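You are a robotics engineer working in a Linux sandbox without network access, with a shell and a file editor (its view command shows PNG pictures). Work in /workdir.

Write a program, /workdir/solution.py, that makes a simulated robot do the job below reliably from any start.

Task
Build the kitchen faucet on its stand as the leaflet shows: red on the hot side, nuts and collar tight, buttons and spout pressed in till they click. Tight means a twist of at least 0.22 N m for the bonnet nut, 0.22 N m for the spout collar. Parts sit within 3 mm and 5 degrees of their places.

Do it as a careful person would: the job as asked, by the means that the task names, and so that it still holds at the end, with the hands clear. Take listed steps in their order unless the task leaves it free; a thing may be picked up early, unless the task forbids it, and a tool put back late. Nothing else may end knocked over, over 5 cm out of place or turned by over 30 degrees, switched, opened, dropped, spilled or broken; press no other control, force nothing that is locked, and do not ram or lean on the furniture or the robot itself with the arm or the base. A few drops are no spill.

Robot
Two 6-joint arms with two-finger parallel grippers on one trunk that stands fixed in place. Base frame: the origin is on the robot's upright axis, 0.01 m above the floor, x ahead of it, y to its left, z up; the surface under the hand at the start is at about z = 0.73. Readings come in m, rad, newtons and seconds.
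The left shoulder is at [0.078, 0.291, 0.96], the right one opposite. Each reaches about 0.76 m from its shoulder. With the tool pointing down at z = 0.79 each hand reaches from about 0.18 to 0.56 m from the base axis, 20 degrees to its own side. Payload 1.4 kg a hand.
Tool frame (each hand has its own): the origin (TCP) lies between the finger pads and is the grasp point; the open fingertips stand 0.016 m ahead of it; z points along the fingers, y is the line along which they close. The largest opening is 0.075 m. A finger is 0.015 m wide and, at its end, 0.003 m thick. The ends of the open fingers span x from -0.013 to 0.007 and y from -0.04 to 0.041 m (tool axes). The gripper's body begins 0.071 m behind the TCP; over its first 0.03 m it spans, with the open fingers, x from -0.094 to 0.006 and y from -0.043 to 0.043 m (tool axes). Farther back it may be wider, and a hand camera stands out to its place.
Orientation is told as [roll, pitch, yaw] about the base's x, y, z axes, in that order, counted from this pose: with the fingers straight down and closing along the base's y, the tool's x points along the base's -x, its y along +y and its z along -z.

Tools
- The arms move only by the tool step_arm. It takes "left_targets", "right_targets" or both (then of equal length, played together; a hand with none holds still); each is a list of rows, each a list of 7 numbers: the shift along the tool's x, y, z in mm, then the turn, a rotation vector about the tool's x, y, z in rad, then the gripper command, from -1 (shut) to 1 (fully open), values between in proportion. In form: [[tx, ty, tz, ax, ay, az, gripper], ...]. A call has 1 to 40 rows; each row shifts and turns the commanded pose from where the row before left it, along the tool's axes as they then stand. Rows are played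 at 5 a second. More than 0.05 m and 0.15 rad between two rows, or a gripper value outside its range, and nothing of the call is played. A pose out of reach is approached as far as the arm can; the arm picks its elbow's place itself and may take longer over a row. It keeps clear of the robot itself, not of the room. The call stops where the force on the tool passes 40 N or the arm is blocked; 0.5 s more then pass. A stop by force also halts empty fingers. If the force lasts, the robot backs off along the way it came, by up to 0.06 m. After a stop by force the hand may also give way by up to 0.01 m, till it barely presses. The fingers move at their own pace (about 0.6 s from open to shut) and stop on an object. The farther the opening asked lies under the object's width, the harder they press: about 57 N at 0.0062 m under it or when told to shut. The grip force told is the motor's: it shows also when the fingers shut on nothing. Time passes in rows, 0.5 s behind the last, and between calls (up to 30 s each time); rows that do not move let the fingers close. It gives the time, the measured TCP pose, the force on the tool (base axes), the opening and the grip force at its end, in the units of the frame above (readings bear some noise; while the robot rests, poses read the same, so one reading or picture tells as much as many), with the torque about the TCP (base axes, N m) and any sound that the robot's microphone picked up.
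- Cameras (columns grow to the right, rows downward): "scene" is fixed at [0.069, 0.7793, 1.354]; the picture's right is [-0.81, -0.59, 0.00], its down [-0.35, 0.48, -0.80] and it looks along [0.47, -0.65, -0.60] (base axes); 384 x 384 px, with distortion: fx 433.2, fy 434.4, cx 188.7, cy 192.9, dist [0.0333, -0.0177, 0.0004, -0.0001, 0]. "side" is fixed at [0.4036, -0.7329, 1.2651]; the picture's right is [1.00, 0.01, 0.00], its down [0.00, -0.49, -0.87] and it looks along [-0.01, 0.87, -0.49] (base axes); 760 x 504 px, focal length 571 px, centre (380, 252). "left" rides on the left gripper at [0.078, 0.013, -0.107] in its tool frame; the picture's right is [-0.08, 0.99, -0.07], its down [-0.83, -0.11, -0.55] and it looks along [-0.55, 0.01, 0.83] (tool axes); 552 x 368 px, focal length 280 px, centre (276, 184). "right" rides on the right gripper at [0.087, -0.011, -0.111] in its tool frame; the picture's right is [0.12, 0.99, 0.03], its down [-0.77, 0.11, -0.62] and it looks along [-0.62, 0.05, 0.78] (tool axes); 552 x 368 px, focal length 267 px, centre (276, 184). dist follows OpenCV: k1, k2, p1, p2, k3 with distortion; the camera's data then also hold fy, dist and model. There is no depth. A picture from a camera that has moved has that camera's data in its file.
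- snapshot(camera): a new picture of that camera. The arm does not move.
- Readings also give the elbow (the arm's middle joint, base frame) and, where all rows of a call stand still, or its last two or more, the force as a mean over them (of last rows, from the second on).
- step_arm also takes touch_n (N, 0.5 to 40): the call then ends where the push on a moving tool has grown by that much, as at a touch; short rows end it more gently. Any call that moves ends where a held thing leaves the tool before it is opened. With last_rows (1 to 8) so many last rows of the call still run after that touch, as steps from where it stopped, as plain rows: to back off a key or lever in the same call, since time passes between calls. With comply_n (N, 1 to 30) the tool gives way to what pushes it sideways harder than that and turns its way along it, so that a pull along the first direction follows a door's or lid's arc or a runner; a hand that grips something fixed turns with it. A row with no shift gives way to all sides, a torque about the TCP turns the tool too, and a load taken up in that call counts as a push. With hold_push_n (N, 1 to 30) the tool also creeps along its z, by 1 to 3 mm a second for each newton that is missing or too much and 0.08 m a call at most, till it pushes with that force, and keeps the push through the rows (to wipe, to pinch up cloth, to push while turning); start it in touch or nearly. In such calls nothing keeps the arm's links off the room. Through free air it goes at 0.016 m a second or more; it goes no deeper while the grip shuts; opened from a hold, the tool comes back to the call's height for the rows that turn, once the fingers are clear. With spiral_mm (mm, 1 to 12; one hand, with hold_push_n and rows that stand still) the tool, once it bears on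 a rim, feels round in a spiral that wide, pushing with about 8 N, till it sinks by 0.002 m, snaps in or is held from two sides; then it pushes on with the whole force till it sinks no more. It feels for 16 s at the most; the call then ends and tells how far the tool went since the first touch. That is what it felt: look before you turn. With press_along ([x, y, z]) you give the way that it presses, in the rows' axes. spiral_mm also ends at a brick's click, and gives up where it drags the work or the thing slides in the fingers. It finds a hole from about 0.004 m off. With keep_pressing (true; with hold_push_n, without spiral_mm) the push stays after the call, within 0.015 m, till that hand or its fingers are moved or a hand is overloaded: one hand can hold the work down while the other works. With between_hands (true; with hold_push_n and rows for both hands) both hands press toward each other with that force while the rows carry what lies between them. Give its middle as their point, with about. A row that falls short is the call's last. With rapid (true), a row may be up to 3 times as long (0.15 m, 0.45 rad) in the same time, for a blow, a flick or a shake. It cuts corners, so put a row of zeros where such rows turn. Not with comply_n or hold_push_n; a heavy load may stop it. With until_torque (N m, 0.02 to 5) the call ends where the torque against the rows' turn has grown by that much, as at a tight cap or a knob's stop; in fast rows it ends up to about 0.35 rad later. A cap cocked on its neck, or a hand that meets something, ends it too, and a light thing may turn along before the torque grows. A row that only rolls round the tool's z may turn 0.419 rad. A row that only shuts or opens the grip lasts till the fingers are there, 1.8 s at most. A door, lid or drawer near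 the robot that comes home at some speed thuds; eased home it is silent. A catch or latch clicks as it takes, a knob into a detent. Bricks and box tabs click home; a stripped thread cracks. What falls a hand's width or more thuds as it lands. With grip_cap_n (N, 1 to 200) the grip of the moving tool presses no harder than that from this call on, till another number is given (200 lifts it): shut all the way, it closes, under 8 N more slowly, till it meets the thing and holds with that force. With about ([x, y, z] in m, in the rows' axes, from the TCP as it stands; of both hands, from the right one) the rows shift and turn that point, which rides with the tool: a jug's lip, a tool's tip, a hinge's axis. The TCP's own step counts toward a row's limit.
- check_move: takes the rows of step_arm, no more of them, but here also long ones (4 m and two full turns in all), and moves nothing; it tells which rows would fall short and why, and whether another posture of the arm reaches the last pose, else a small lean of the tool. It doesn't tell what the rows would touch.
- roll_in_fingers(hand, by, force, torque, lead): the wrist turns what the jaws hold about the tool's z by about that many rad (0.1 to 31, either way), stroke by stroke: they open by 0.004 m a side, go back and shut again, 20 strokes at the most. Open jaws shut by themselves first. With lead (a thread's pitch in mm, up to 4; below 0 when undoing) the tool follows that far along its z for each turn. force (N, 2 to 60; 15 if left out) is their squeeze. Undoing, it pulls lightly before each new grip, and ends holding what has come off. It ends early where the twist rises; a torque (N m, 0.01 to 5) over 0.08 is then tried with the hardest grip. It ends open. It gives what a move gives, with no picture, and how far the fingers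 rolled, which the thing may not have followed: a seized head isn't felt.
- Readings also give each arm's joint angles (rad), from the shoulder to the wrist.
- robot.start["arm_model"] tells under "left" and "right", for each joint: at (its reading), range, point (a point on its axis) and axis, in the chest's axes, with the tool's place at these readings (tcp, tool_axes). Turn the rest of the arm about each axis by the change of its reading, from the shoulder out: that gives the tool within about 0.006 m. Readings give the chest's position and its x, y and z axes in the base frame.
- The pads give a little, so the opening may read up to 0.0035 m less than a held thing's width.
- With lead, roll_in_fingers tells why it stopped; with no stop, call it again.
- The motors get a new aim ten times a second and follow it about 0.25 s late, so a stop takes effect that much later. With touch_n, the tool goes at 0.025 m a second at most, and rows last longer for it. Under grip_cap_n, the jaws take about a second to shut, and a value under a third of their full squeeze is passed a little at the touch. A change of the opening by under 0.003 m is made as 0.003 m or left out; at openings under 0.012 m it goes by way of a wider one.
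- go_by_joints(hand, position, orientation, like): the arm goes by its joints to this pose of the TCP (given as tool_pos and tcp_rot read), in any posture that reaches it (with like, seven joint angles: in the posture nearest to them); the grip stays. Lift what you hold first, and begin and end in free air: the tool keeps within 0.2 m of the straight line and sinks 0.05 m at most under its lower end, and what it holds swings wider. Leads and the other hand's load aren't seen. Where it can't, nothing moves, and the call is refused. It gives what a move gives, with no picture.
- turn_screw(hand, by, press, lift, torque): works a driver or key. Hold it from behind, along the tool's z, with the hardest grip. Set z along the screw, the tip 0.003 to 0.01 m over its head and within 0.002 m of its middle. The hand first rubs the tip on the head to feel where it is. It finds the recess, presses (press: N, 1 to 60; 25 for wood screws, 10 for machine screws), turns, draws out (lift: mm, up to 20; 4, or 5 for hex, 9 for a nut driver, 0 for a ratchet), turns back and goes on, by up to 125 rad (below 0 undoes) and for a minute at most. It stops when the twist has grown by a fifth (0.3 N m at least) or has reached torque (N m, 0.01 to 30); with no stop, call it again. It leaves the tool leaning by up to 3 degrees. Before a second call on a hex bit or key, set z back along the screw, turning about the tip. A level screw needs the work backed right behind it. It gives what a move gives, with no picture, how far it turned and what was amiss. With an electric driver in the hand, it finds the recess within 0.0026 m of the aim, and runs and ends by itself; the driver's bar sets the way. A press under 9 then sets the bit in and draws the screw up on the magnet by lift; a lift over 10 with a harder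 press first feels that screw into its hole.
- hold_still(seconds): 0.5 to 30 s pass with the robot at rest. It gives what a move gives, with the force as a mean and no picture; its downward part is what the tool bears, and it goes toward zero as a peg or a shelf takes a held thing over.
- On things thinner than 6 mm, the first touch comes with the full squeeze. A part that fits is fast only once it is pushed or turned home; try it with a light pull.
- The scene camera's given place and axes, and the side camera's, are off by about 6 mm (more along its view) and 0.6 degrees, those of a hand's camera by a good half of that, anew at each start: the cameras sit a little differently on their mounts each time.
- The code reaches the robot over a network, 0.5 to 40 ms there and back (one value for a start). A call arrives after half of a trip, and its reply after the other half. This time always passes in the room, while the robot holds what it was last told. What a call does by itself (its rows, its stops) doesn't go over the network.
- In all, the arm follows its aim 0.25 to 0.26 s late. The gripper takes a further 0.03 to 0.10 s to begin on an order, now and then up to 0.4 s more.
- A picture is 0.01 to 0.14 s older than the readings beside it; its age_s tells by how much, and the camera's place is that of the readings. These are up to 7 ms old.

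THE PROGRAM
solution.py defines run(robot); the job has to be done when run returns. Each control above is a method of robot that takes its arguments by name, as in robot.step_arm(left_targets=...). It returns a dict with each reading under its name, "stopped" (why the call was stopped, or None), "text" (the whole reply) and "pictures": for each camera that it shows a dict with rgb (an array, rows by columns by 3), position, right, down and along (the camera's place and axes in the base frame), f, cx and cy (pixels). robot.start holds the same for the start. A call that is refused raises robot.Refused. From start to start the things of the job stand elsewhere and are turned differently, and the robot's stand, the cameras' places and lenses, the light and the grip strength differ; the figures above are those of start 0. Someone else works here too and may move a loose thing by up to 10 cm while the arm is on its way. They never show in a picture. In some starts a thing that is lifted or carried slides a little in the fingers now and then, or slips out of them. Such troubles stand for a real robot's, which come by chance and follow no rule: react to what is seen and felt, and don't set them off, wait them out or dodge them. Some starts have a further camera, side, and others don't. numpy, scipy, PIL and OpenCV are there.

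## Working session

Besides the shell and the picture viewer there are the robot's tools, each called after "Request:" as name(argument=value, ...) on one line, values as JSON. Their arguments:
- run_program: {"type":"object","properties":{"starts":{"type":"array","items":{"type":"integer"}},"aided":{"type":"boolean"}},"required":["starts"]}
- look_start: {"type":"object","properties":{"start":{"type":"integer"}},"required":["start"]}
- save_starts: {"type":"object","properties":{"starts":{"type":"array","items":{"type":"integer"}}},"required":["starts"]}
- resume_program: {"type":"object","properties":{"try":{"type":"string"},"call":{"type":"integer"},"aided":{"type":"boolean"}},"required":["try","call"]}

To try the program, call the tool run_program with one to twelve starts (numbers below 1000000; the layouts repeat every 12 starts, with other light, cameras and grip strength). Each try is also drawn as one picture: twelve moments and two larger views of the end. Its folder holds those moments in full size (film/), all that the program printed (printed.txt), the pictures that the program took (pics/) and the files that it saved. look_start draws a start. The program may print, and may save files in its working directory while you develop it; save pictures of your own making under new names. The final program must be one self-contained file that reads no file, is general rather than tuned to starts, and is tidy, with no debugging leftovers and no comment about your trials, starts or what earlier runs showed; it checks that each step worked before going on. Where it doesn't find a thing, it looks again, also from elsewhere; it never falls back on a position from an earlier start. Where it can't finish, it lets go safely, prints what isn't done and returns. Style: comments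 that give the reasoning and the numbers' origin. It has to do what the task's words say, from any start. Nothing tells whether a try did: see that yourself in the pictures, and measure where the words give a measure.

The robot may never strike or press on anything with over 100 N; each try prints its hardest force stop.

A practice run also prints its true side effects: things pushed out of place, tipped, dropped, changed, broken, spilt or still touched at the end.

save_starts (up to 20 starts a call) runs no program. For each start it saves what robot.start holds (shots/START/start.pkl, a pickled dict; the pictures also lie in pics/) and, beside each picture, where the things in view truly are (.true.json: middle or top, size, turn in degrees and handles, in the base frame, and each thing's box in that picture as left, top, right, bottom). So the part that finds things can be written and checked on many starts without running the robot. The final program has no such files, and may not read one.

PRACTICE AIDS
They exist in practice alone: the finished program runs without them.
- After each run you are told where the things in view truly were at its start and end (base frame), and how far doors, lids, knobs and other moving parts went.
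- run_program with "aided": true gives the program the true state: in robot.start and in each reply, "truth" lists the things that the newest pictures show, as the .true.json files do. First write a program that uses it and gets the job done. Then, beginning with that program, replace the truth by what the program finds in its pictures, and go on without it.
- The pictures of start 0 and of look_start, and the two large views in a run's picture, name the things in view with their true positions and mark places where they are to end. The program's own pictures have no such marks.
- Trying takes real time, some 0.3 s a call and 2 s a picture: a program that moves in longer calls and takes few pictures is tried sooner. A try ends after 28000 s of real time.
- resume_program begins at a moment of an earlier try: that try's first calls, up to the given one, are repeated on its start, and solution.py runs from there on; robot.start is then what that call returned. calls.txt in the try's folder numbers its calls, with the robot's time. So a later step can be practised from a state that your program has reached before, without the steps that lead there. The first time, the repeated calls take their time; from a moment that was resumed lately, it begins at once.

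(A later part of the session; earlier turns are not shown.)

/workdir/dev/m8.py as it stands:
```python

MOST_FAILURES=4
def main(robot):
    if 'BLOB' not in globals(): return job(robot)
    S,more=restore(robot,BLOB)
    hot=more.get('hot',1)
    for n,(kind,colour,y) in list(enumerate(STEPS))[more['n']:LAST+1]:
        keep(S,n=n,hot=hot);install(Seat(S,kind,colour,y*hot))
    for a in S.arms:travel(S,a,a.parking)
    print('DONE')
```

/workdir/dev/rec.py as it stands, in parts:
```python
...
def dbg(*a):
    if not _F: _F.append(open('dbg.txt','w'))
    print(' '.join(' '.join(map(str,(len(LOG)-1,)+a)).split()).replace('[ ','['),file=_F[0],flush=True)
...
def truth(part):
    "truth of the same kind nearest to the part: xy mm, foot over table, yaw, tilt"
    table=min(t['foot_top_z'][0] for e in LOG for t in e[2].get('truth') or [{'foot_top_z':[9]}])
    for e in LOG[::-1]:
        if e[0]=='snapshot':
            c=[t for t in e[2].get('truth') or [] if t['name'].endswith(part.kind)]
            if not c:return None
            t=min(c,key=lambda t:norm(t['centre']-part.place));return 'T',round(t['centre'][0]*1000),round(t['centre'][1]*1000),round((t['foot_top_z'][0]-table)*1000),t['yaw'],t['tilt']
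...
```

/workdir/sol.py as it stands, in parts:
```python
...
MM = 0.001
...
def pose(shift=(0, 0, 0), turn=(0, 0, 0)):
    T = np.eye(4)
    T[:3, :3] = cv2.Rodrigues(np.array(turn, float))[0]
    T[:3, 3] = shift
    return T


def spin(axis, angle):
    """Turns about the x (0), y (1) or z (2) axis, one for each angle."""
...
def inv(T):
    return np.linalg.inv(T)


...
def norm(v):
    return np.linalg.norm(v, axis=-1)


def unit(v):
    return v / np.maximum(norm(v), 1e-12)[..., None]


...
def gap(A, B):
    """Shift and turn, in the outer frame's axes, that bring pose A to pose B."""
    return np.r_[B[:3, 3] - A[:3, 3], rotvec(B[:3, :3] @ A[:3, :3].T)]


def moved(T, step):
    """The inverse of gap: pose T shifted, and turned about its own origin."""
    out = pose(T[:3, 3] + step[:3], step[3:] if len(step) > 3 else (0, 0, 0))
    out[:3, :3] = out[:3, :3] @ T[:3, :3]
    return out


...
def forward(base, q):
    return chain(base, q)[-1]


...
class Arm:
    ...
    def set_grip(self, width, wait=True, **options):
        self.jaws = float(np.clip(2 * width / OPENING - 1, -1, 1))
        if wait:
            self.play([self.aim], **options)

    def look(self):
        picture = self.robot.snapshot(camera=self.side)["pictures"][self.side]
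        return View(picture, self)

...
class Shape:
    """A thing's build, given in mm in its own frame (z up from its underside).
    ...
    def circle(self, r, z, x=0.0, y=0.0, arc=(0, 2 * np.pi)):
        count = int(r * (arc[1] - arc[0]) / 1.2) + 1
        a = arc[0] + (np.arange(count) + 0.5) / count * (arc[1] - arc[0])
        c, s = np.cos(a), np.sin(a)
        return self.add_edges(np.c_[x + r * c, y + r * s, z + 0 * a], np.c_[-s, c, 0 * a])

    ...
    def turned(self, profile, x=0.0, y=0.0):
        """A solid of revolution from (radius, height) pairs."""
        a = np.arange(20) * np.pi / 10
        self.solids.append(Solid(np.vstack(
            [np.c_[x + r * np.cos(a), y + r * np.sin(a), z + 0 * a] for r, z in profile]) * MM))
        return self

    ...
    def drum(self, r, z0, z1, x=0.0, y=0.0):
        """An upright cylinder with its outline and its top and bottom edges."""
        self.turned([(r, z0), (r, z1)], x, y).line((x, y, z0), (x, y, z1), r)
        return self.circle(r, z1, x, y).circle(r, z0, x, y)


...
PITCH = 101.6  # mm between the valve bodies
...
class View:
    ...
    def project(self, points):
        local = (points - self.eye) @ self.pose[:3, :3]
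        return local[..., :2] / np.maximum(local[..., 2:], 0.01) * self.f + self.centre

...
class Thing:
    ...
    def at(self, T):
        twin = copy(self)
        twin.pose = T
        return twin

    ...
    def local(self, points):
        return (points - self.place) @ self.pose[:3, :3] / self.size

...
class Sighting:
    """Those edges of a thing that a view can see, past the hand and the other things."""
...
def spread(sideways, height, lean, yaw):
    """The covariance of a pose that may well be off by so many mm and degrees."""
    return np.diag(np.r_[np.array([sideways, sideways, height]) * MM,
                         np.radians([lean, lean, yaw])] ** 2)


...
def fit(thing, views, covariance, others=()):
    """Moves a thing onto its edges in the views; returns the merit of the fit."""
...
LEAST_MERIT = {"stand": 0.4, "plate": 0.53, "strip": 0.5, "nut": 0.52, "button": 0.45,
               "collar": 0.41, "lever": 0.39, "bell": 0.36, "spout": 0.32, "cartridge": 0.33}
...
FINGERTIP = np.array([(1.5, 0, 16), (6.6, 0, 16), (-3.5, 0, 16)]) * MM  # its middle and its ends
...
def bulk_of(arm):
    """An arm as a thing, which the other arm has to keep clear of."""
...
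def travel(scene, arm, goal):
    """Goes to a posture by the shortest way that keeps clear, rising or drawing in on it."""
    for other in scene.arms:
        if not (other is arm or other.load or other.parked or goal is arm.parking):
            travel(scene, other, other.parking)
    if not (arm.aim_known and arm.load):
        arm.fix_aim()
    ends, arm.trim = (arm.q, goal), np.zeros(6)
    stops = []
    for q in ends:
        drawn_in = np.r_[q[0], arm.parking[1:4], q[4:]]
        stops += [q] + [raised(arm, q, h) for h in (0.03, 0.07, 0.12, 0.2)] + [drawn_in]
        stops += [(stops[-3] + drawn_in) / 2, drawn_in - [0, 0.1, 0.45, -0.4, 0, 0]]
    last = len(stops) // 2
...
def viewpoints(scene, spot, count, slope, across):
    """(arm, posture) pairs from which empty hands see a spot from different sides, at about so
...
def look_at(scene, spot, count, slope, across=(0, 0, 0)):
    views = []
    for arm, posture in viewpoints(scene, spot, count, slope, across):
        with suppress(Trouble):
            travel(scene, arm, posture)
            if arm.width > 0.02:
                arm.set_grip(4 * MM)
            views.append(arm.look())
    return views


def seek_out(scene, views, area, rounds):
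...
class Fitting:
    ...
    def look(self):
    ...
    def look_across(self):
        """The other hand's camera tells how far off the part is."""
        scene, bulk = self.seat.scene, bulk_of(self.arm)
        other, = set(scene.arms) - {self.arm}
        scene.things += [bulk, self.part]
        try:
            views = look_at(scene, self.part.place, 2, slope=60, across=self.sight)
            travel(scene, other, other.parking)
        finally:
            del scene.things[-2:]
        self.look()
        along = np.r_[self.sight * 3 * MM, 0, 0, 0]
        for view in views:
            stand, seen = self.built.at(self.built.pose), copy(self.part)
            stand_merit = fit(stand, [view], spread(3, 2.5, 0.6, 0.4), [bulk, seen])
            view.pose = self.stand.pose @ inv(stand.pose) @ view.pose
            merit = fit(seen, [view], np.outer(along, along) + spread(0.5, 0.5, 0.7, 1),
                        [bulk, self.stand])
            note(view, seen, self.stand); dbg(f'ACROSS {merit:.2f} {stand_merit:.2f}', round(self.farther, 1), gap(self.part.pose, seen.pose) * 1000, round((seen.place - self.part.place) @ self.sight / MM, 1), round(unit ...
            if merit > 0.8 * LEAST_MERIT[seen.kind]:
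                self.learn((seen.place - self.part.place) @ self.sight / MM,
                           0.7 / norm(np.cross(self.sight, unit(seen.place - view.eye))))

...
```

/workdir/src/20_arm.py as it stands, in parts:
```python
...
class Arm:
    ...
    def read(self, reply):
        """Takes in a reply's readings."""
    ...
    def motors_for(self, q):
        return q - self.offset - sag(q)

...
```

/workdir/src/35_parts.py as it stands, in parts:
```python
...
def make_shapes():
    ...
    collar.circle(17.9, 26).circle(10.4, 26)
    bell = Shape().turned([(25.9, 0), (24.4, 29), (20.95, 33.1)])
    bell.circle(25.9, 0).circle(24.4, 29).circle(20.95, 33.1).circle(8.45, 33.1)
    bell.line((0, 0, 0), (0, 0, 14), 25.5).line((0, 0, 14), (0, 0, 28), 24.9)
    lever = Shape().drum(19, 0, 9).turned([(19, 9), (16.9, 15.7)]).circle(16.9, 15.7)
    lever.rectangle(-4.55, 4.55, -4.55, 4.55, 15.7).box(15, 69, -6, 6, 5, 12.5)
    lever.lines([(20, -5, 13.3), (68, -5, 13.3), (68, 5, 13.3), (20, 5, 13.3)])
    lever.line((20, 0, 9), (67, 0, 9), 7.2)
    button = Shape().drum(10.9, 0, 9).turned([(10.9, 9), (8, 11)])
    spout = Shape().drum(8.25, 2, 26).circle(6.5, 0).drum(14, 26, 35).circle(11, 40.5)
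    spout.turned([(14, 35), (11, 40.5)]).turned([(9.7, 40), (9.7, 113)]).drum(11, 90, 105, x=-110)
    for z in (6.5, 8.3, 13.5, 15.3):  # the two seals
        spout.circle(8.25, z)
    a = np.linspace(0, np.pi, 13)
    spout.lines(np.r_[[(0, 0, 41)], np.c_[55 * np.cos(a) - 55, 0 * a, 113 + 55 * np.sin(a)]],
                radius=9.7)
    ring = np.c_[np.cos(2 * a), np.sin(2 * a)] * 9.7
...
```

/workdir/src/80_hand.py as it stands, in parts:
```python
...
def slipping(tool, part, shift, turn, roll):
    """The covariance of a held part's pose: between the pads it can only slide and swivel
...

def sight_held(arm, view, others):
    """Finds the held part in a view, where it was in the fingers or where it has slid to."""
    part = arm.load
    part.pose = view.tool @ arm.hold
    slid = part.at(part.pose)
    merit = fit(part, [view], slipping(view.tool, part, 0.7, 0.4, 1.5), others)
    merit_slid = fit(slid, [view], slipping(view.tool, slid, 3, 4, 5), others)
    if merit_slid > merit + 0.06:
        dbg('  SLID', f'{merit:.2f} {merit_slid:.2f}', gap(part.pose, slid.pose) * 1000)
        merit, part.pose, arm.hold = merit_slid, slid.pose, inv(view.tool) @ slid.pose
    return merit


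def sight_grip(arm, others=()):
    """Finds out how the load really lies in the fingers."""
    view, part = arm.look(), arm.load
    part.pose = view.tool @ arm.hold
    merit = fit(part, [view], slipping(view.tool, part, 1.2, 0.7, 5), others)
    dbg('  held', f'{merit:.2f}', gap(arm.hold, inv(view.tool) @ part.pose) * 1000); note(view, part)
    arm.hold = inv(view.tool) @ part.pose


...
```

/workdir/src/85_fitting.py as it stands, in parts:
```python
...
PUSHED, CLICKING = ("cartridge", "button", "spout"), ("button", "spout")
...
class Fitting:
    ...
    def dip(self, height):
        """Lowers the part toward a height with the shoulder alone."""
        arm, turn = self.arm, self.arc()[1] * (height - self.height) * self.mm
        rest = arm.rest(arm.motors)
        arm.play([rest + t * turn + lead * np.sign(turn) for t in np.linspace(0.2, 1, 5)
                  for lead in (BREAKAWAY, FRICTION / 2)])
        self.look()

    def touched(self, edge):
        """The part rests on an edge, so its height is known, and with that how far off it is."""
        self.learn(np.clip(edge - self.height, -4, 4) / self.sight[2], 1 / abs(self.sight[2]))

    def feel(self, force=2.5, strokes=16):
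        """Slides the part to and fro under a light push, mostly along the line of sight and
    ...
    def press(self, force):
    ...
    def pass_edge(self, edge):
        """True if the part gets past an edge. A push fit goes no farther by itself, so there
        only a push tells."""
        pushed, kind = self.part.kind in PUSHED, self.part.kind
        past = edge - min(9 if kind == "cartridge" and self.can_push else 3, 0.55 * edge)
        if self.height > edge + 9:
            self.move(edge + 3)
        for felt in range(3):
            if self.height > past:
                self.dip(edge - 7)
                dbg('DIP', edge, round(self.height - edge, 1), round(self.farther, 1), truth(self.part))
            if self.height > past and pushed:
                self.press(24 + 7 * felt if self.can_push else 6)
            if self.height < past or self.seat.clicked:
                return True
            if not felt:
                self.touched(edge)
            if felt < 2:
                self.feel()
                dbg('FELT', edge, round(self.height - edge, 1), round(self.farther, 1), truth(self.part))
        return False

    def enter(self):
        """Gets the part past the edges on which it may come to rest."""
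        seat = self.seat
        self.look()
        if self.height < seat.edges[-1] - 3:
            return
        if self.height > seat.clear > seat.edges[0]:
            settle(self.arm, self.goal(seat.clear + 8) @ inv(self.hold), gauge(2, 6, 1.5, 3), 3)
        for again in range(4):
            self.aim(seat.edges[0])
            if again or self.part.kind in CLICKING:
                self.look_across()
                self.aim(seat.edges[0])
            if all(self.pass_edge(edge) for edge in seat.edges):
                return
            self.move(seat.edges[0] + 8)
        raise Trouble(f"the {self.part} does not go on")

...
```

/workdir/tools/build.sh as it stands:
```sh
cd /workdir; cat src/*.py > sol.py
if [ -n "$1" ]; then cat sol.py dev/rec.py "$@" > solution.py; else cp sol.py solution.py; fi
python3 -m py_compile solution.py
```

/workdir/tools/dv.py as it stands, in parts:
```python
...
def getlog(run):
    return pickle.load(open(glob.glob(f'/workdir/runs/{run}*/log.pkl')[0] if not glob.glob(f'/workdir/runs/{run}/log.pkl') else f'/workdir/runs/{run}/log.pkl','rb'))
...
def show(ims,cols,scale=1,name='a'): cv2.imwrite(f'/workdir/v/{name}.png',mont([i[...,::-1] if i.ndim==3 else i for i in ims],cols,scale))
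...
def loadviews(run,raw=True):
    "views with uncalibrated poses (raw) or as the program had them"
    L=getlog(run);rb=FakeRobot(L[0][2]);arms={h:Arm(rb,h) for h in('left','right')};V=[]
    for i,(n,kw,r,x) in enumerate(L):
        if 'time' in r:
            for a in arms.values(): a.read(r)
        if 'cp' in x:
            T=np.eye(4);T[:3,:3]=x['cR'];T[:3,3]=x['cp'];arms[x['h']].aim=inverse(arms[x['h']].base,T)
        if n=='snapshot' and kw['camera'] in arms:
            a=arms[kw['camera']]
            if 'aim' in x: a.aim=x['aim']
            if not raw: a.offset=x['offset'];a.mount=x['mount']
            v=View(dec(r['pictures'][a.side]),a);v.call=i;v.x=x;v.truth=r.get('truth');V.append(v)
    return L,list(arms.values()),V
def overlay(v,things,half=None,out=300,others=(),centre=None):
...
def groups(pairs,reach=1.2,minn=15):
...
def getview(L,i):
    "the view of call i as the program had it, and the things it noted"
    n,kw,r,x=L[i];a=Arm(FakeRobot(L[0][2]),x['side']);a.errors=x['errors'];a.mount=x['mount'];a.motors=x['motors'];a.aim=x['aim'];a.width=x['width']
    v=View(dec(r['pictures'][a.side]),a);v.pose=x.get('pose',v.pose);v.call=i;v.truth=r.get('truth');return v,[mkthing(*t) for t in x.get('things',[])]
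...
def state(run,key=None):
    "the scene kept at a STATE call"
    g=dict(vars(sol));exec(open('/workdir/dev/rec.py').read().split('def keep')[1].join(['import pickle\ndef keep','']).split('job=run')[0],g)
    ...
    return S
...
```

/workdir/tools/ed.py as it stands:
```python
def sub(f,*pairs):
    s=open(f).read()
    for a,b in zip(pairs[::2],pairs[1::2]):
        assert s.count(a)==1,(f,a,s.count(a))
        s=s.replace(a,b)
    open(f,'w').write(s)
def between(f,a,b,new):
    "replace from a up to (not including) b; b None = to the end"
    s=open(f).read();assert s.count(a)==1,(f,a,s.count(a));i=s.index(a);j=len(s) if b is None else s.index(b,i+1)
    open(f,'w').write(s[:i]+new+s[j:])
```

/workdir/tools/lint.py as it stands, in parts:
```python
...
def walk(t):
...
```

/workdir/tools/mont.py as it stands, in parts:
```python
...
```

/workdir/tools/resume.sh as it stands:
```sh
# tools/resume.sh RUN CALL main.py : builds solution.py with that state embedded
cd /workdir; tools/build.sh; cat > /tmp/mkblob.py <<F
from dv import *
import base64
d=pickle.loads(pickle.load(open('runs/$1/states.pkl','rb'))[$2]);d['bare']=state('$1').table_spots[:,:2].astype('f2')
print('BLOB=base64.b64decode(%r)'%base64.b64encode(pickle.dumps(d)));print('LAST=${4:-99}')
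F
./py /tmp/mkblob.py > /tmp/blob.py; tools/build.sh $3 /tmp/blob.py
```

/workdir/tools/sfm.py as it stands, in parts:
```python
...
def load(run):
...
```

```bash
cd /workdir && cat > /tmp/j.py <<'E'
from dv import *
import time
for run in ('036_start42','036_start37','036_start58','036_start41'):
    L=getlog(run);D=open(f'runs/{run}/dbg.txt').read().split('\n')
    ks=[int(l.split()[0]) for l in D if 'STATE' in l]
    for k in [ks[0],ks[4]]+ks[10:]:
        i=[int(l.split()[0]) for l in D if ' DIP ' in l and int(l.split()[0])>k][0]-2
        S=state(run,k);v,T=getview(L,i)
        arm=[a for a in S.arms if a.side==v.arm.side][0];other=[a for a in S.arms if a is not arm][0]
        arm.motors,arm.aim,arm.width=v.arm.motors,v.arm.aim,v.arm.width;arm.load=T[0];arm.hold=inv(v.tool)@T[0].pose
        other.motors=other.aim=other.motors_for(other.parking)
        S.things.remove([t for t in S.things if t.name==T[0].name][0])
        S.things+=[bulk_of(arm),T[0]];sight=unit(T[0].place-v.eye);t0=time.time()
        out=[]
        other.fix_aim=lambda:None
        def fol(*legs,**k): other.motors=other.aim=other.motors_for(legs[-1][-1])
        other.follow=fol;sol.dbg=lambda *a:out.append(f'{a[2][1]}')
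        for a,q in viewpoints(S,T[0].place,2,60,sight):
            eye=(forward(a.base,q)@a.mount)[:3,3];d=T[0].place-eye
            try: travel(S,a,q)
            except Trouble as e: out.append(str(e))
            out.append(f'd{norm(d):.2f} dot{unit(d)@sight:.2f} el{np.degrees(np.arcsin(-unit(d)[2])):.0f}')
        travel(S,other,other.parking)
        print(run,T[0],arm.side,*out,round(time.time()-t0,1))
E
./py /tmp/j.py
```

```text
036_start42 plate left (0, 8) d0.37 dot0.27 el30 there is no clear way for the right arm d0.23 dot-0.06 el15 (0, 8) 1.1
036_start42 nut left (0, 8) d0.23 dot0.27 el15 (0, 8) d0.23 dot0.17 el30 (0, 8) 0.4
036_start42 red button left (0, 10) d0.23 dot0.44 el15 (6, 8) d0.29 dot0.62 el45 (0, 8) 0.8
036_start42 blue button left (0, 8) d0.23 dot0.42 el15 (0, 8) d0.23 dot0.08 el15 (0, 8) 0.9
036_start42 spout right (0, 8) d0.29 dot-0.27 el30 (6, 8) d0.29 dot0.16 el30 (0, 8) 0.7
036_start37 plate left there is no clear way for the right arm d0.23 dot-0.06 el30 (0, 8) d0.29 dot-0.29 el30 (0, 8) 0.9
036_start37 nut left (0, 8) d0.23 dot0.17 el30 (0, 8) d0.29 dot-0.17 el30 (0, 8) 0.4
036_start37 red button left (0, 13) d0.23 dot0.24 el15 (0, 8) d0.23 dot0.56 el15 (5, 8) 1.4
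036_start37 blue button left there is no clear way for the right arm d0.23 dot0.02 el15 (0, 8) d0.23 dot-0.19 el30 (0, 8) 0.9
036_start37 spout right (4, 11) d0.23 dot-0.07 el30 (2, 13) d0.23 dot0.34 el15 (6, 8) 1.7
036_start58 plate left (0, 13) d0.29 dot0.19 el15 (0, 8) d0.23 dot0.37 el15 (3, 8) 1.4
036_start58 nut left (0, 8) d0.23 dot0.14 el15 (0, 8) d0.29 dot-0.04 el30 (0, 8) 0.4
036_start58 red button left (0, 8) d0.29 dot0.54 el15 (0, 8) d0.37 dot0.70 el45 (0, 8) 0.4
036_start58 blue button left there is no clear way for the right arm d0.23 dot0.16 el15 (0, 8) d0.23 dot-0.04 el30 (0, 8) 1.5
036_start58 spout right (0, 8) d0.29 dot-0.19 el30 (1, 11) d0.29 dot0.23 el15 (0, 8) 0.5
036_start41 plate left (0, 8) d0.37 dot0.29 el30 there is no clear way for the right arm d0.23 dot-0.06 el15 (0, 8) 1.2
036_start41 nut left (0, 8) d0.23 dot0.22 el15 (0, 8) d0.23 dot0.11 el30 (0, 8) 0.4
036_start41 red button left (0, 13) d0.23 dot0.56 el15 (0, 13) d0.23 dot0.21 el15 (1, 8) 1.4
036_start41 blue button left there is no clear way for the right arm d0.23 dot0.01 el15 (0, 13) d0.23 dot-0.16 el30 (5, 8) 2.3
036_start41 spout right (0, 8) d0.23 dot-0.34 el45 (0, 9) d0.29 dot-0.09 el30 (0, 8) 0.3
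```

```bash
cd /workdir && cat > /tmp/e.py <<'E'
from ed import *
sub('src/75_move.py','''            travel(scene, arm, posture)
            if arm.width > 0.02:
                arm.set_grip(4 * MM)
            views.append(arm.look())
''','''            travel(scene, arm, posture)
            if arm.width > 0.02:
                arm.set_grip(4 * MM)
            views.append(arm.look())
        if not arm.parked and any(other.load for other in scene.arms):
            travel(scene, arm, arm.parking)
''')
sub('src/85_fitting.py','''        other, = set(scene.arms) - {self.arm}
''','','''            travel(scene, other, other.parking)
''','')
E
PYTHONPATH=tools python3 /tmp/e.py; tools/resume.sh 036_start42 842 dev/m8.py; python3 tools/lint.py sol.py | tail -3
```

```text
unused {'run'}
unread set()
unset set()
```

Request:
resume_program(try="036_start42", call=842, aided=true)

```text
start 42: the program ran to its end; ended at 2105 s after 264 calls; force stops 0; side effects: none; picture: runs/037_start42/film.png
truly, at the start (base frame, m): deck plate middle [0.603, 0.185, 0.75], turned -83.0 degrees; hot cartridge middle [0.498, 0.54, 0.761], turned -74.0 degrees; trim bell middle [0.593, -0.006, 0.748], turned -61.0 degrees; faucet lever middle [0.527, -0.088, 0.74], turned 110.0 degrees; cold cartridge middle [0.353, 0.611, 0.761], turned 47.0 degrees; trim bell middle [0.409, 0.004, 0.748], turned 49.0 degrees; faucet lever middle [0.447, -0.288, 0.74], turned -91.0 degrees; bonnet nut middle [0.506, 0.349, 0.741], turned 167.0 degrees; hot button middle [0.554, 0.126, 0.738], turned 56.0 degrees; bonnet nut middle [0.355, 0.338, 0.741], turned 152.0 degrees; cold button middle [0.277, 0.36, 0.738], turned -150.0 degrees; spout collar middle [0.627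, 0.562, 0.745], turned -63.0 degrees; gooseneck spout middle [0.573, -0.187, 0.818], turned 176.0 degrees
truly, at the end (base frame, m): deck plate middle [0.483, 0.187, 0.778], turned -93.0 degrees; hot cartridge middle [0.49, 0.283, 0.806], turned -95.0 degrees; trim bell middle [0.476, 0.094, 0.799], turned -34.0 degrees; faucet lever middle [0.492, 0.306, 0.822], turned 85.0 degrees; cold cartridge middle [0.477, 0.093, 0.806], turned -94.0 degrees; trim bell middle [0.49, 0.284, 0.799], turned 167.0 degrees; faucet lever middle [0.475, 0.07, 0.822], turned -94.0 degrees; bonnet nut middle [0.49, 0.283, 0.796], turned -87.0 degrees; hot button middle [0.49, 0.283, 0.835], turned 142.0 degrees; bonnet nut middle [0.477, 0.093, 0.796], turned -93.0 degrees; cold button middle [0.477, 0.093, 0.835], turned 146.0 degrees; spout collar middle [0.484, 0.188, 0.795], turned 12.0 degrees; gooseneck spout middle [0.433, 0.192, 0.866], turned -94.0 degrees
DONE
```

```bash
cd /workdir && grep -v ' feel \| look \|travel\|loose\|pick miss' runs/037_start42/dbg.txt | cut -c1-150 | head -70
```

```text
0 STATE {'n': 10, 'hot': 1}
0 PART red button inf None
0 FREE 3.8 left 36 [22.9 -26.5 0. ] 0.89
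14 SLIDE [22.9 -26.5 0. ] [26.8 -25.9 0. ]
15 PART red button 5.0 ('left', 25)
46 width 0.0196 0.020339488496347313
48 held 0.50 [-0.4 0.1 -2. 0.4 -12. 0.4]
75 ACROSS 0.41 0.47 0.5 [2.9 1.1 -1.6 -0.4 1.3 -0. ] 3.5 0.44
75 ACROSS 0.55 0.53 3.5 [0.8 0.3 -0.5 0. 0.2 0. ] 0.9 0.61
81 SLID 0.60 0.66 [-2.7 -1.1 1.8 -17.6 35.4 4.8]
81 DIP 5 -1.2 3.9 ('T', 489, 283, 98, 142.0, 2)
82 >> step_arm ['heard: snap']
84 PRESS 24 2.4 ('T', 490, 283, 97, 142.0, 2)
87 PRESS 28 2.3 ('T', 490, 283, 97, 142.0, 2)
90 STATE {'n': 11, 'hot': 1}
90 PART blue button 3.0 ('left', 10)
123 width 0.0196 0.020339488496347313
125 held 0.61 [1.2 -0.2 -1.2 0.2 0.1 -0. ]
160 ACROSS 0.38 0.43 0.5 [-1.4 0.3 1.4 1.3 -0.9 0.1] -2.0 0.4
160 ACROSS 0.38 0.37 -1.2 [-0.7 -0. 0.1 2.3 1.3 0.1] -0.5 0.09
162 DIP 5 -0.2 -1.5 ('T', 475, 94, 101, 146.0, 0)
163 >> step_arm ['heard: snap']
165 PRESS 24 0.7 ('T', 477, 93, 97, 146.0, 0)
168 PRESS 28 0.7 ('T', 477, 93, 97, 146.0, 0)
171 STATE {'n': 12, 'hot': 1}
171 PART spout 5.2 ('right', 60)
182 width 0.0179 0.01810027875363018
184 held 0.53 [1.9 0.4 -3.2 3.1 3.2 10.6]
209 ACROSS 0.54 0.49 0.5 [0.2 -0.2 -0.4 3.4 8.2 -3.5] -0.0 -0.33
209 ACROSS 0.53 0.59 0.5 [-0.1 0.6 0.3 -4.7 -2.8 -8.7] 0.4 0.1
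211 DIP 24 -0.0 0.7 ('T', 474, 238, 72, -169.0, 0)
214 PRESS 6 22.9 ('T', 474, 237, 71, -169.0, 0)
216 FELT 24 -4.7 0.6 ('T', 474, 237, 68, -169.0, 0)
231 SIDE 0.54 [1.7 -0.9 1.6 -12.2 -49.8 -1283.1] ('T', 472, 240, 47, -168.0, 2)
231 PART spout 1.7 ('left', 5)
243 width 0.018 0.01810027875363018
247 SWING 0.4 ('T', 432, 191, 48, -94.0, 1)
248 >> step_arm ['heard: snap']
250 SLID 0.41 0.54 [-2.3 -0.9 -0. -0.8 0.8 -16.3]
250 PRESS 28 -0.7 ('T', 433, 192, 50, -94.0, 0)
260 SIDE 0.52 [0.9 -0.4 -0.2 -4.5 -14.2 -14.6] ('T', 433, 192, 50, -94.0, 0)
260 HOME [0.3 -0.2 -0.1 2. -4.9 -21.8]
264 real s 1929
```

```bash
cd /workdir && cat > /tmp/v3.py <<'E'
from dv import *
import sys
L=getlog(sys.argv[1]);ims=[]
half=int(sys.argv[2]);a,b=int(sys.argv[3]),int(sys.argv[4]);side=sys.argv[5]
for i in range(a,b):
    if L[i][0]=='snapshot' and L[i][1]['camera']==side and L[i][3].get('things'):
        v,T=getview(L,i)
        c=v.project(T[0].place)
        k=400/(2*half);M=np.array([[k,0,200-k*c[0]],[0,k,200-k*c[1]]])
        im=np.ascontiguousarray(cv2.warpAffine(v.rgb,M,(400,400),flags=cv2.INTER_CUBIC)[::-1,::-1])
        cv2.putText(im,str(i),(5,20),0,.6,(255,255,0),2);ims.append(im)
        ims.append(overlay(v,T,half=half,out=400,centre=c))
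show(ims,4)
E
./py /tmp/v3.py 037_start42 35 49 162 right; awk '$1>=49 && $1<=84 || $1>=126 && $1<=165' runs/037_start42/dbg.txt | grep ' look ' | cut -c1-80
```

```text
50 look 0.64 0.48 h 12.9 [6.6 3. ] [-12 -14 0]
52 look 0.63 0.47 h 10.7 [2.3 0.9] [4 -9 0]
54 look 0.62 0.48 h 6.5 [1.7 0.3] [-3 -6 0]
56 look 0.62 0.47 h 6.5 [1.6 0.3] [-2 -6 0]
58 look 0.59 0.47 h 7.9 [-0.6 -1. ] [-7 0 0]
60 look 0.60 0.47 h 8.1 [-0.7 -0.4] [-4 2 0]
75 look 0.61 0.47 h 8.1 [-0.7 -0.4] [-4 1 0]
77 look 0.63 0.46 h 8.9 [-2.9 0.3] [5 0 0]
79 look 0.65 0.46 h 10.5 [-1.3 0.1] [5 -3 0]
81 look 0.66 0.48 h 3.8 [2.9 1.3] [20 -49 0]
84 look 0.62 0.57 h 2.4 [2.4 1.2] [23 -48 0]
127 look 0.50 0.53 h 19.1 [1.4 -1.6] [-1 11 0]
129 look 0.52 0.54 h 13.2 [2.1 -1. ] [-2 1 0]
131 look 0.53 0.54 h 8.9 [-2. 1.3] [4 15 0]
133 look 0.55 0.54 h 7.9 [-1.6 0.8] [0 12 0]
135 look 0.56 0.53 h 7.0 [0.1 0. ] [0 7 0]
137 look 0.56 0.54 h 6.3 [-1.2 0.6] [0 14 0]
139 look 0.57 0.55 h 6.6 [1.2 -0.6] [-3 5 0]
141 look 0.51 0.54 h 9.8 [-2.1 1. ] [5 22 0]
143 look 0.55 0.55 h 8.8 [0.1 -0.1] [3 13 0]
145 look 0.55 0.54 h 8.8 [0.1 0.2] [2 14 0]
147 look 0.51 0.54 h 10.4 [-2.6 1.2] [7 24 0]
160 look 0.51 0.53 h 10.4 [-2.5 1.2] [7 25 0]
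162 look 0.60 0.53 h 4.8 [1.1 -0. ] [0 9 0]
165 look 0.62 0.53 h 0.7 [-1. 0.2] [6 14 0]
```

View /workdir/v/a.png

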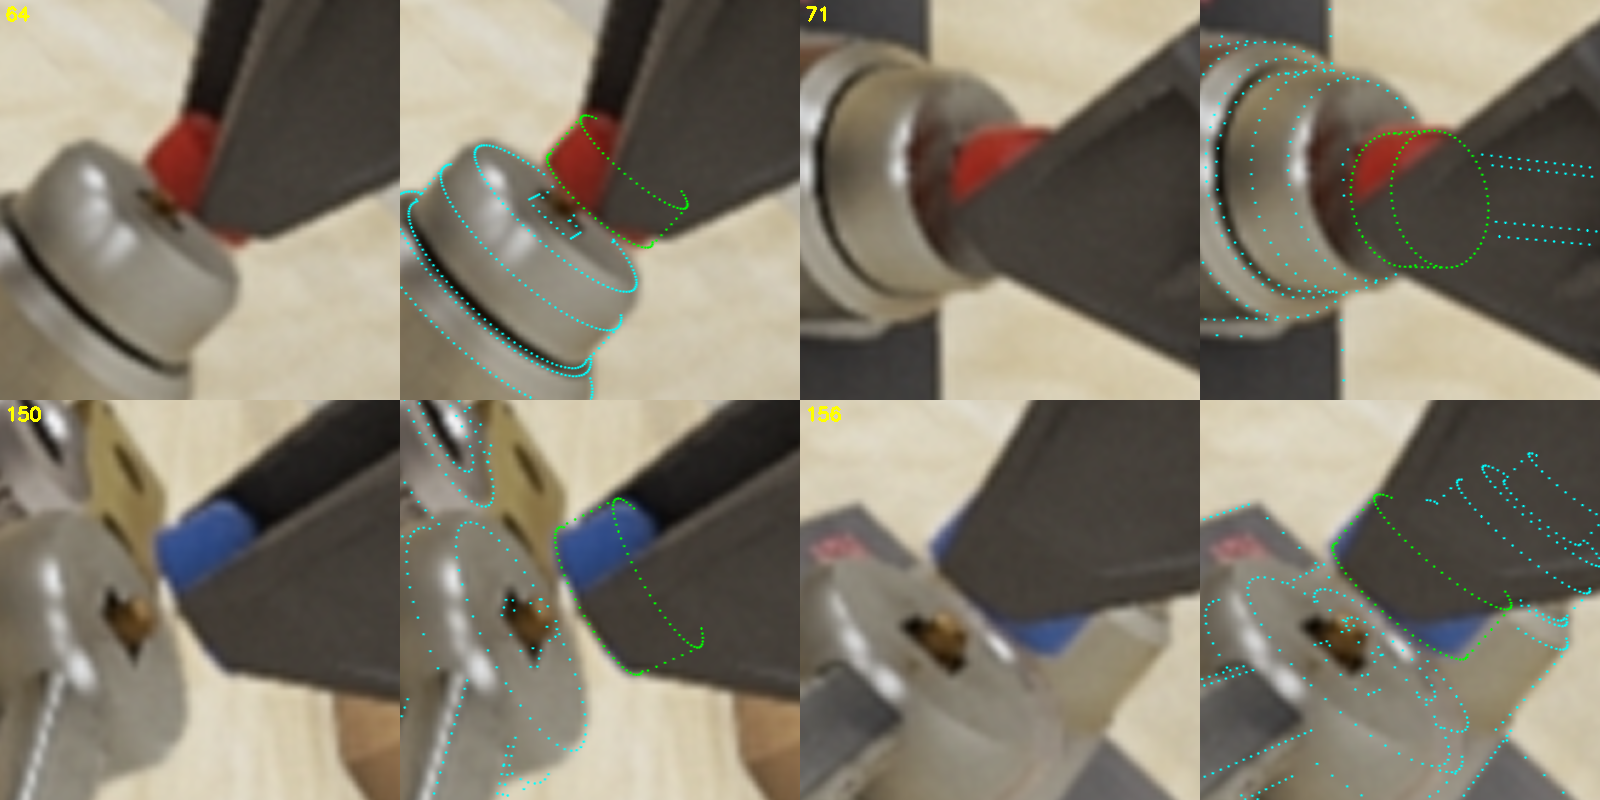

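```bash
cd /workdir && cat > /tmp/j.py <<'E'
from dv import *
import json
lo,hi=np.zeros(3),np.ones(3)*99
for f in glob.glob('shots/*/pics/*scene.true.json')+glob.glob('shots/*/*scene.true.json'):
    T=json.load(open(f));T=T if isinstance(T,list) else T.get('things',T)
    p=[t for t in T if 'plate' in t['name']];b=[t for t in T if 'button' in t['name']]
    if p and b:
        s=p[0]['size'][0]/.2615;z=np.array(b[0]['size'])*1000
        lo=np.maximum(lo,(z-.5)/s);hi=np.minimum(hi,(z+.5)/s)
np.set_printoptions(precision=2);print(lo,hi)
S=[];ims=[];D=[]
for run in ('031_start28','031_start33','033_start47','036_start37','036_start41','036_start42','036_start58','037_start42'):
    L=getlog(run)
    for i,e in enumerate(L):
        if 'snap' in str(e[2].get('heard')):
            j=[k for k in range(i,i+6) if L[k][0]=='snapshot'][0]
            v,T=getview(L,j)
            if T[0].kind!='button':continue
            side=np.sign(T[1].local(T[0].place)[1])
            b=T[0].at(T[1].pose@pose(np.array([0,side*PITCH,104])*MM*T[0].size))
            D.append((v,b.pose,b.size,b.colour));v.arm.robot=None
            g=gap(b.pose,T[0].pose)[:3];s=unit(b.place-v.eye);b.pose=moved(b.pose,g-s*(g@s))
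            print(run,j,T[0],'along',round(g@s*1000,1),'rest',(g-s*(g@s))*1000)
            S.append(Sighting(b,v));ims.append(overlay(v,[b],half=30,out=400))
groups(S)
show(ims[:12],4)
E
./py /tmp/j.py
```

```text
[21.88 21.88 10.9 ] [22.05 22.05 10.98]
031_start28 1230 red button along 0.5 rest [ 0.34  0.32 -0.09]
031_start28 1276 blue button along -3.8 rest [-0.34 -0.09 -0.16]
031_start33 989 red button along 2.5 rest [-0.12  0.07 -0.15]
031_start33 1014 blue button along -2.8 rest [0.15 0.21 0.04]
033_start47 1012 red button along 0.1 rest [ 0.52 -0.85  0.09]
033_start47 1067 blue button along -1.2 rest [ 0.11 -0.09  0.14]
036_start37 1016 red button along -3.1 rest [0.47 0.66 0.33]
036_start37 1069 blue button along -3.0 rest [-1.74 -1.26  0.79]
036_start41 825 red button along -3.1 rest [ 0.34 -0.21  0.17]
036_start41 871 blue button along -1.4 rest [ 0.   -0.81  1.1 ]
036_start42 895 red button along -2.8 rest [ 0.32 -0.06  0.36]
036_start42 955 blue button along 0.6 rest [ 0.87 -0.13  0.8 ]
036_start58 1180 red button along -2.0 rest [0.75 0.1  0.73]
036_start58 1218 blue button along -3.6 rest [ 0.67 -0.22  0.66]
037_start42 84 red button along -7.4 rest [ 0.21 -0.15  0.2 ]
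037_start42 165 blue button along 1.7 rest [ 0.92 -0.19  0.82]
  button g2 c=(-0.0,0.0,9.0) r=10.9 n=483 m=0.56 out -0.0 up +0.2
  button g3 c=(-0.0,0.0,0.0) r=10.9 n=294 m=0.60 out +0.2 up -0.0
```

View /workdir/v/a.png

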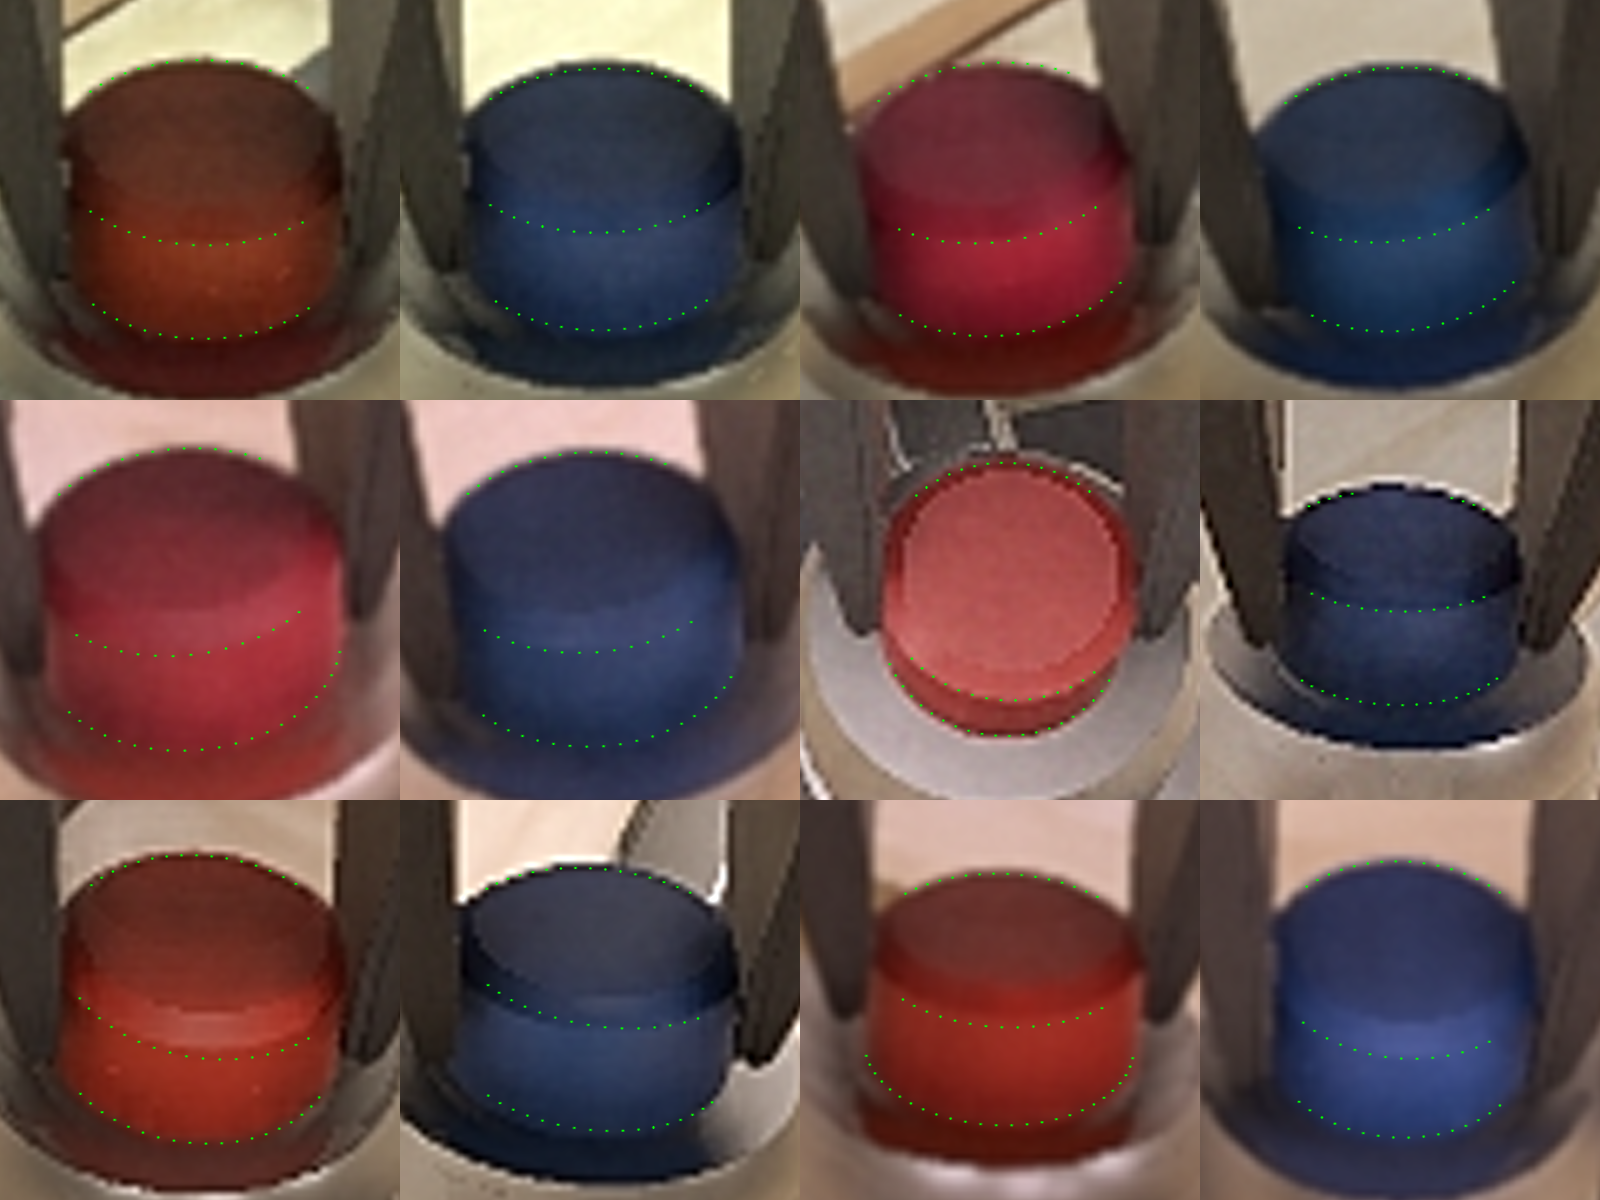

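```bash
cd /workdir && cat > /tmp/e.py <<'E'
from ed import *
sub('src/35_parts.py','button = Shape().drum(10.9, 0, 9).turned([(10.9, 9), (8, 11)])','button = Shape().drum(11, 0, 9).turned([(11, 9), (9.1, 11)]).circle(9.1, 11)')
E
PYTHONPATH=tools python3 /tmp/e.py; tools/build.sh; cat > /tmp/j.py <<'E'
from dv import *
np.set_printoptions(precision=1)
S=[];E=[]
for run in ('031_start28','031_start33','033_start47','036_start37','036_start41','036_start42','036_start58','037_start42'):
    L=getlog(run);D=open(f'runs/{run}/dbg.txt').read().split('\n')
    for i,e in enumerate(L):
        if 'snap' in str(e[2].get('heard')):
            j=[k for k in range(i,i+6) if L[k][0]=='snapshot'][0]
            v,T=getview(L,j)
            if T[0].kind!='button':continue
            side=np.sign(T[1].local(T[0].place)[1])
            b=T[0].at(T[1].pose@pose(np.array([0,side*PITCH,104])*MM*T[0].size));v.arm.robot=None
            g=gap(b.pose,T[0].pose)[:3];s=unit(b.place-v.eye);b.pose=moved(b.pose,g-s*(g@s))
            S.append(Sighting(b,v))
            # the last look before the grip, refitted with a wide height prior
            k=[int(l.split()[0]) for l in D if ' pick miss' in l and int(l.split()[0])<i][-1]
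            w,U=getview(L,k);c=U[0].at(U[0].pose);fit(c,[w],spread(3,3,.3,1))
            c2=b.at(b.pose);fit(c2,[v],spread(3,3,.3,1))
            print(run,j,'true dist',round(norm(b.place-v.eye)*1000,1),'old pick',round((norm(U[0].place-w.eye)-norm(b.place-v.eye))*1000,1),'new pick',round((norm(c.place-w.eye)-norm(b.place-v.eye))*1000,1),'in hand',round((norm(c2.place-v.eye)-norm(b.place-v.eye))*1000,1))
groups(S)
E
./py /tmp/j.py
```

```text
031_start28 1230 true dist 148.7 old pick 1.0 new pick 2.9 in hand 2.4
031_start28 1276 true dist 152.1 old pick -1.1 new pick 0.8 in hand -1.9
031_start33 989 true dist 145.9 old pick 3.7 new pick 5.4 in hand 3.8
031_start33 1014 true dist 151.5 old pick -1.9 new pick 0.5 in hand 0.0
033_start47 1012 true dist 147.6 old pick 0.2 new pick 1.7 in hand 1.0
033_start47 1067 true dist 150.2 old pick -0.5 new pick 0.9 in hand -0.1
036_start37 1016 true dist 149.5 old pick -2.3 new pick -0.5 in hand -0.2
036_start37 1069 true dist 149.4 old pick -2.2 new pick 0.1 in hand 1.2
036_start41 825 true dist 157.9 old pick -1.2 new pick 0.7 in hand 0.4
036_start41 871 true dist 156.0 old pick 0.5 new pick 2.6 in hand -0.1
036_start42 895 true dist 150.4 old pick -0.9 new pick 0.9 in hand 2.3
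036_start42 955 true dist 150.9 old pick 1.0 new pick 2.0 in hand 0.6
036_start58 1180 true dist 143.1 old pick -0.5 new pick 1.5 in hand 0.7
036_start58 1218 true dist 145.4 old pick -2.6 new pick 0.1 in hand -0.3
037_start42 84 true dist 151.3 old pick -1.9 new pick 0.2 in hand 0.9
037_start42 165 true dist 151.1 old pick 3.5 new pick 4.2 in hand 0.1
  button g2 c=(-0.0,0.0,9.0) r=11.0 n=374 m=0.51 out -0.1 up +0.1
  button g3 c=(-0.0,0.0,0.0) r=11.0 n=293 m=0.60 out +0.1 up -0.0
  button g4 c=(-0.0,0.0,11.0) r=9.1 n=534 m=0.56 out -0.1 up -0.2
```

```bash
cd /workdir && cat > /tmp/e.py <<'E'
from ed import *
sub('src/35_parts.py','Shape().drum(11, 0, 9).turned([(11, 9), (9.1, 11)]).circle(9.1, 11)','Shape().drum(10.95, 0, 9).turned([(10.95, 9), (9, 10.85)]).circle(9, 10.85)')
sub('src/85_fitting.py','if again or self.part.kind in CLICKING:','if again or self.part.kind == "spout":  # that one is seen level, so no touch tells')
between('src/85_fitting.py','        for felt in range(3):','    def enter(','''        lowest = np.inf
        for felt in range(6):
            if self.height > past:
                self.dip(edge - 7)
                dbg('DIP', edge, round(self.height - edge, 1), round(self.farther, 1), truth(self.part))
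            # One that stops too high is aimed wrongly, and a push would tip it in the fingers.
            if pushed and past < self.height < edge + 2 + felt:
                self.press(min(24 + 7 * felt, 38) if self.can_push else 6)
            if self.height < past or self.seat.clicked:
                return True
            if felt > 1 and self.height > lowest - 0.8:
                break
            if not felt:
                self.touched(edge)
            lowest = min(lowest, self.height)
            self.feel()
            dbg('FELT', edge, round(self.height - edge, 1), round(self.farther, 1), truth(self.part))
        return self.height < past

''')
between('src/80_hand.py','def sight_held(','def sight_grip(','''def sight_held(arm, view, others):
    """Finds the held part in a view, where it was in the fingers or where it has slid to."""
    part, hold, tips = arm.load, arm.hold, pose(0.7 * FINGERTIP[0])
    part.pose = view.tool @ hold
    merit = best = fit(part, [view], slipping(view.tool, part, 0.7, 0.4, 1.5), others)
    for swivel in np.arange(-4, 5) * 0.15 if merit < 0.85 * LEAST_MERIT[part.kind] else [0]:
        slid = part.at(view.tool @ tips @ spin(1, swivel) @ inv(tips) @ hold)
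        merit_slid = fit(slid, [view], slipping(view.tool, slid, 3, 4, 5), others)
        if merit_slid - 0.06 - 0.1 * abs(swivel) > best:
            dbg('  SLID', f'{merit:.2f} {merit_slid:.2f}', gap(part.pose, slid.pose) * 1000)
            merit, best = merit_slid, merit_slid - 0.06 - 0.1 * abs(swivel)
            part.pose, arm.hold = slid.pose, inv(view.tool) @ slid.pose
    return merit


''')
E
PYTHONPATH=tools python3 /tmp/e.py; tools/build.sh; cat > /tmp/j.py <<'E'
from dv import *
import time
for run in sys.argv[1:]:
    L=getlog(run);D=open(f'runs/{run}/dbg.txt').read().split('\n');n=0;t0=time.time();hits=[]
    for l in D:
        w=l.split()
        if len(w)>2 and w[1]=='look':
            i=int(w[0]);k=L[i][3]['things'][0][0]
            if float(w[2])<0.85*LEAST_MERIT[k] and (run!='036_start58' or i<900 and i%3==0 or i==817):
                v,T=getview(L,i);a=v.arm;a.load=T[0];P=T[0].pose;a.hold=inv(v.tool)@P;sol.dbg=lambda *a:None
                m=sight_held(a,v,[T[1]]);n+=1;turn=np.degrees(norm(gap(P,T[0].pose)[3:]))
                if turn>3:
                    t=min([t for t in v.truth if t['name'].endswith(k)],key=lambda t:norm(t['centre']-P[:3,3]))
                    hits.append(f"{i} {k} {w[2]}>{m:.2f} tilt {np.degrees(np.arccos(T[0].pose[2,2])):.0f}/{t['tilt']}")
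    print(run,n,round(time.time()-t0),hits)
E
./py /tmp/j.py 036_start58 036_start37 036_start41 036_start56 033_start44; awk '$1>=714' runs/036_start56/dbg.txt | cut -c1-120 | head -24
```

```text
036_start58 10 1 ['817 button 0.27>0.59 tilt 23/22', '834 button 0.38>0.60 tilt 25/23', '858 button 0.37>0.57 tilt 22/20', '861 button 0.30>0.56 tilt 26/24', '867 button 0.29>0.57 tilt 34/32', '873 button 0.30>0.58 tilt 34/32', '879 button 0.32>0.55 tilt 35/33', '885 button 0.31>0.55 tilt 35/33', '888 button 0.32>0.52 tilt 26/23', '897 button 0.37>0.59 tilt 24/22']
036_start37 0 0 []
036_start41 0 0 []
036_start56 0 0 []
033_start44 0 0 []
714 SIDE 0.58 [0.4 -0.4 1.4 73.7 42.1 -5.5] ('T', 398, 391, 80, -46.0, 4)
714 HOME [-0.1 -1. -0. 1.3 0.5 -64. ]
714 STATE {'n': 10, 'hot': 1}
714 None
714 PART red button inf None
714 FREE 2.5 left 27 [-38.4 39.4 0. ] 2.02
714 travel left ((0, 0), (0, 11), (11, 8)) 0 [30. 15.9]
716 loose red button 0.83 [1.6 2.9 -0.7 0.3 1.5 0. ]
720 loose red button 0.80 [-1.1 0.6 -0.8 -1.4 1.4 0.8]
721 loose red button 0.80 [-0. -0. -0.2 0.1 0.1 -0.4]
724 SLIDE [-38.4 39.4 0. ] [-41.6 40.5 -0. ]
725 loose red button 0.08 [-6.3 4.6 0.2 1. -3.1 -0.2]
725 TROUBLE the red button is not where it was
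728 SEARCH [('button', 'red')] [142.4 506.2]
728 travel left ((0, 1), (1, 8), (8, 8)) 0 [25.3 30. ]
730 travel left ((0, 0), (0, 8), (8, 8)) 0 [30. 30.]
732 travel left ((0, 0), (0, 8), (8, 8)) 0 [30. 30.]
734 found red button 1.44 [181.6 467.2 750.6]
734 PART red button inf None
734 FREE 2.5 left 27 [-38.4 39.4 0. ] 1.99
734 travel left ((0, 0), (0, 8), (8, 8)) 0 [30. 19.]
736 loose red button 0.81 [1.3 1. -0.5 -0.6 1.9 -0. ]
739 loose red button 0.81 [0.5 0.4 -0.4 -0.6 1.1 0.3]
742 loose red button 0.78 [-0.6 -0.1 -0.1 0.3 0.3 -0.6]
```

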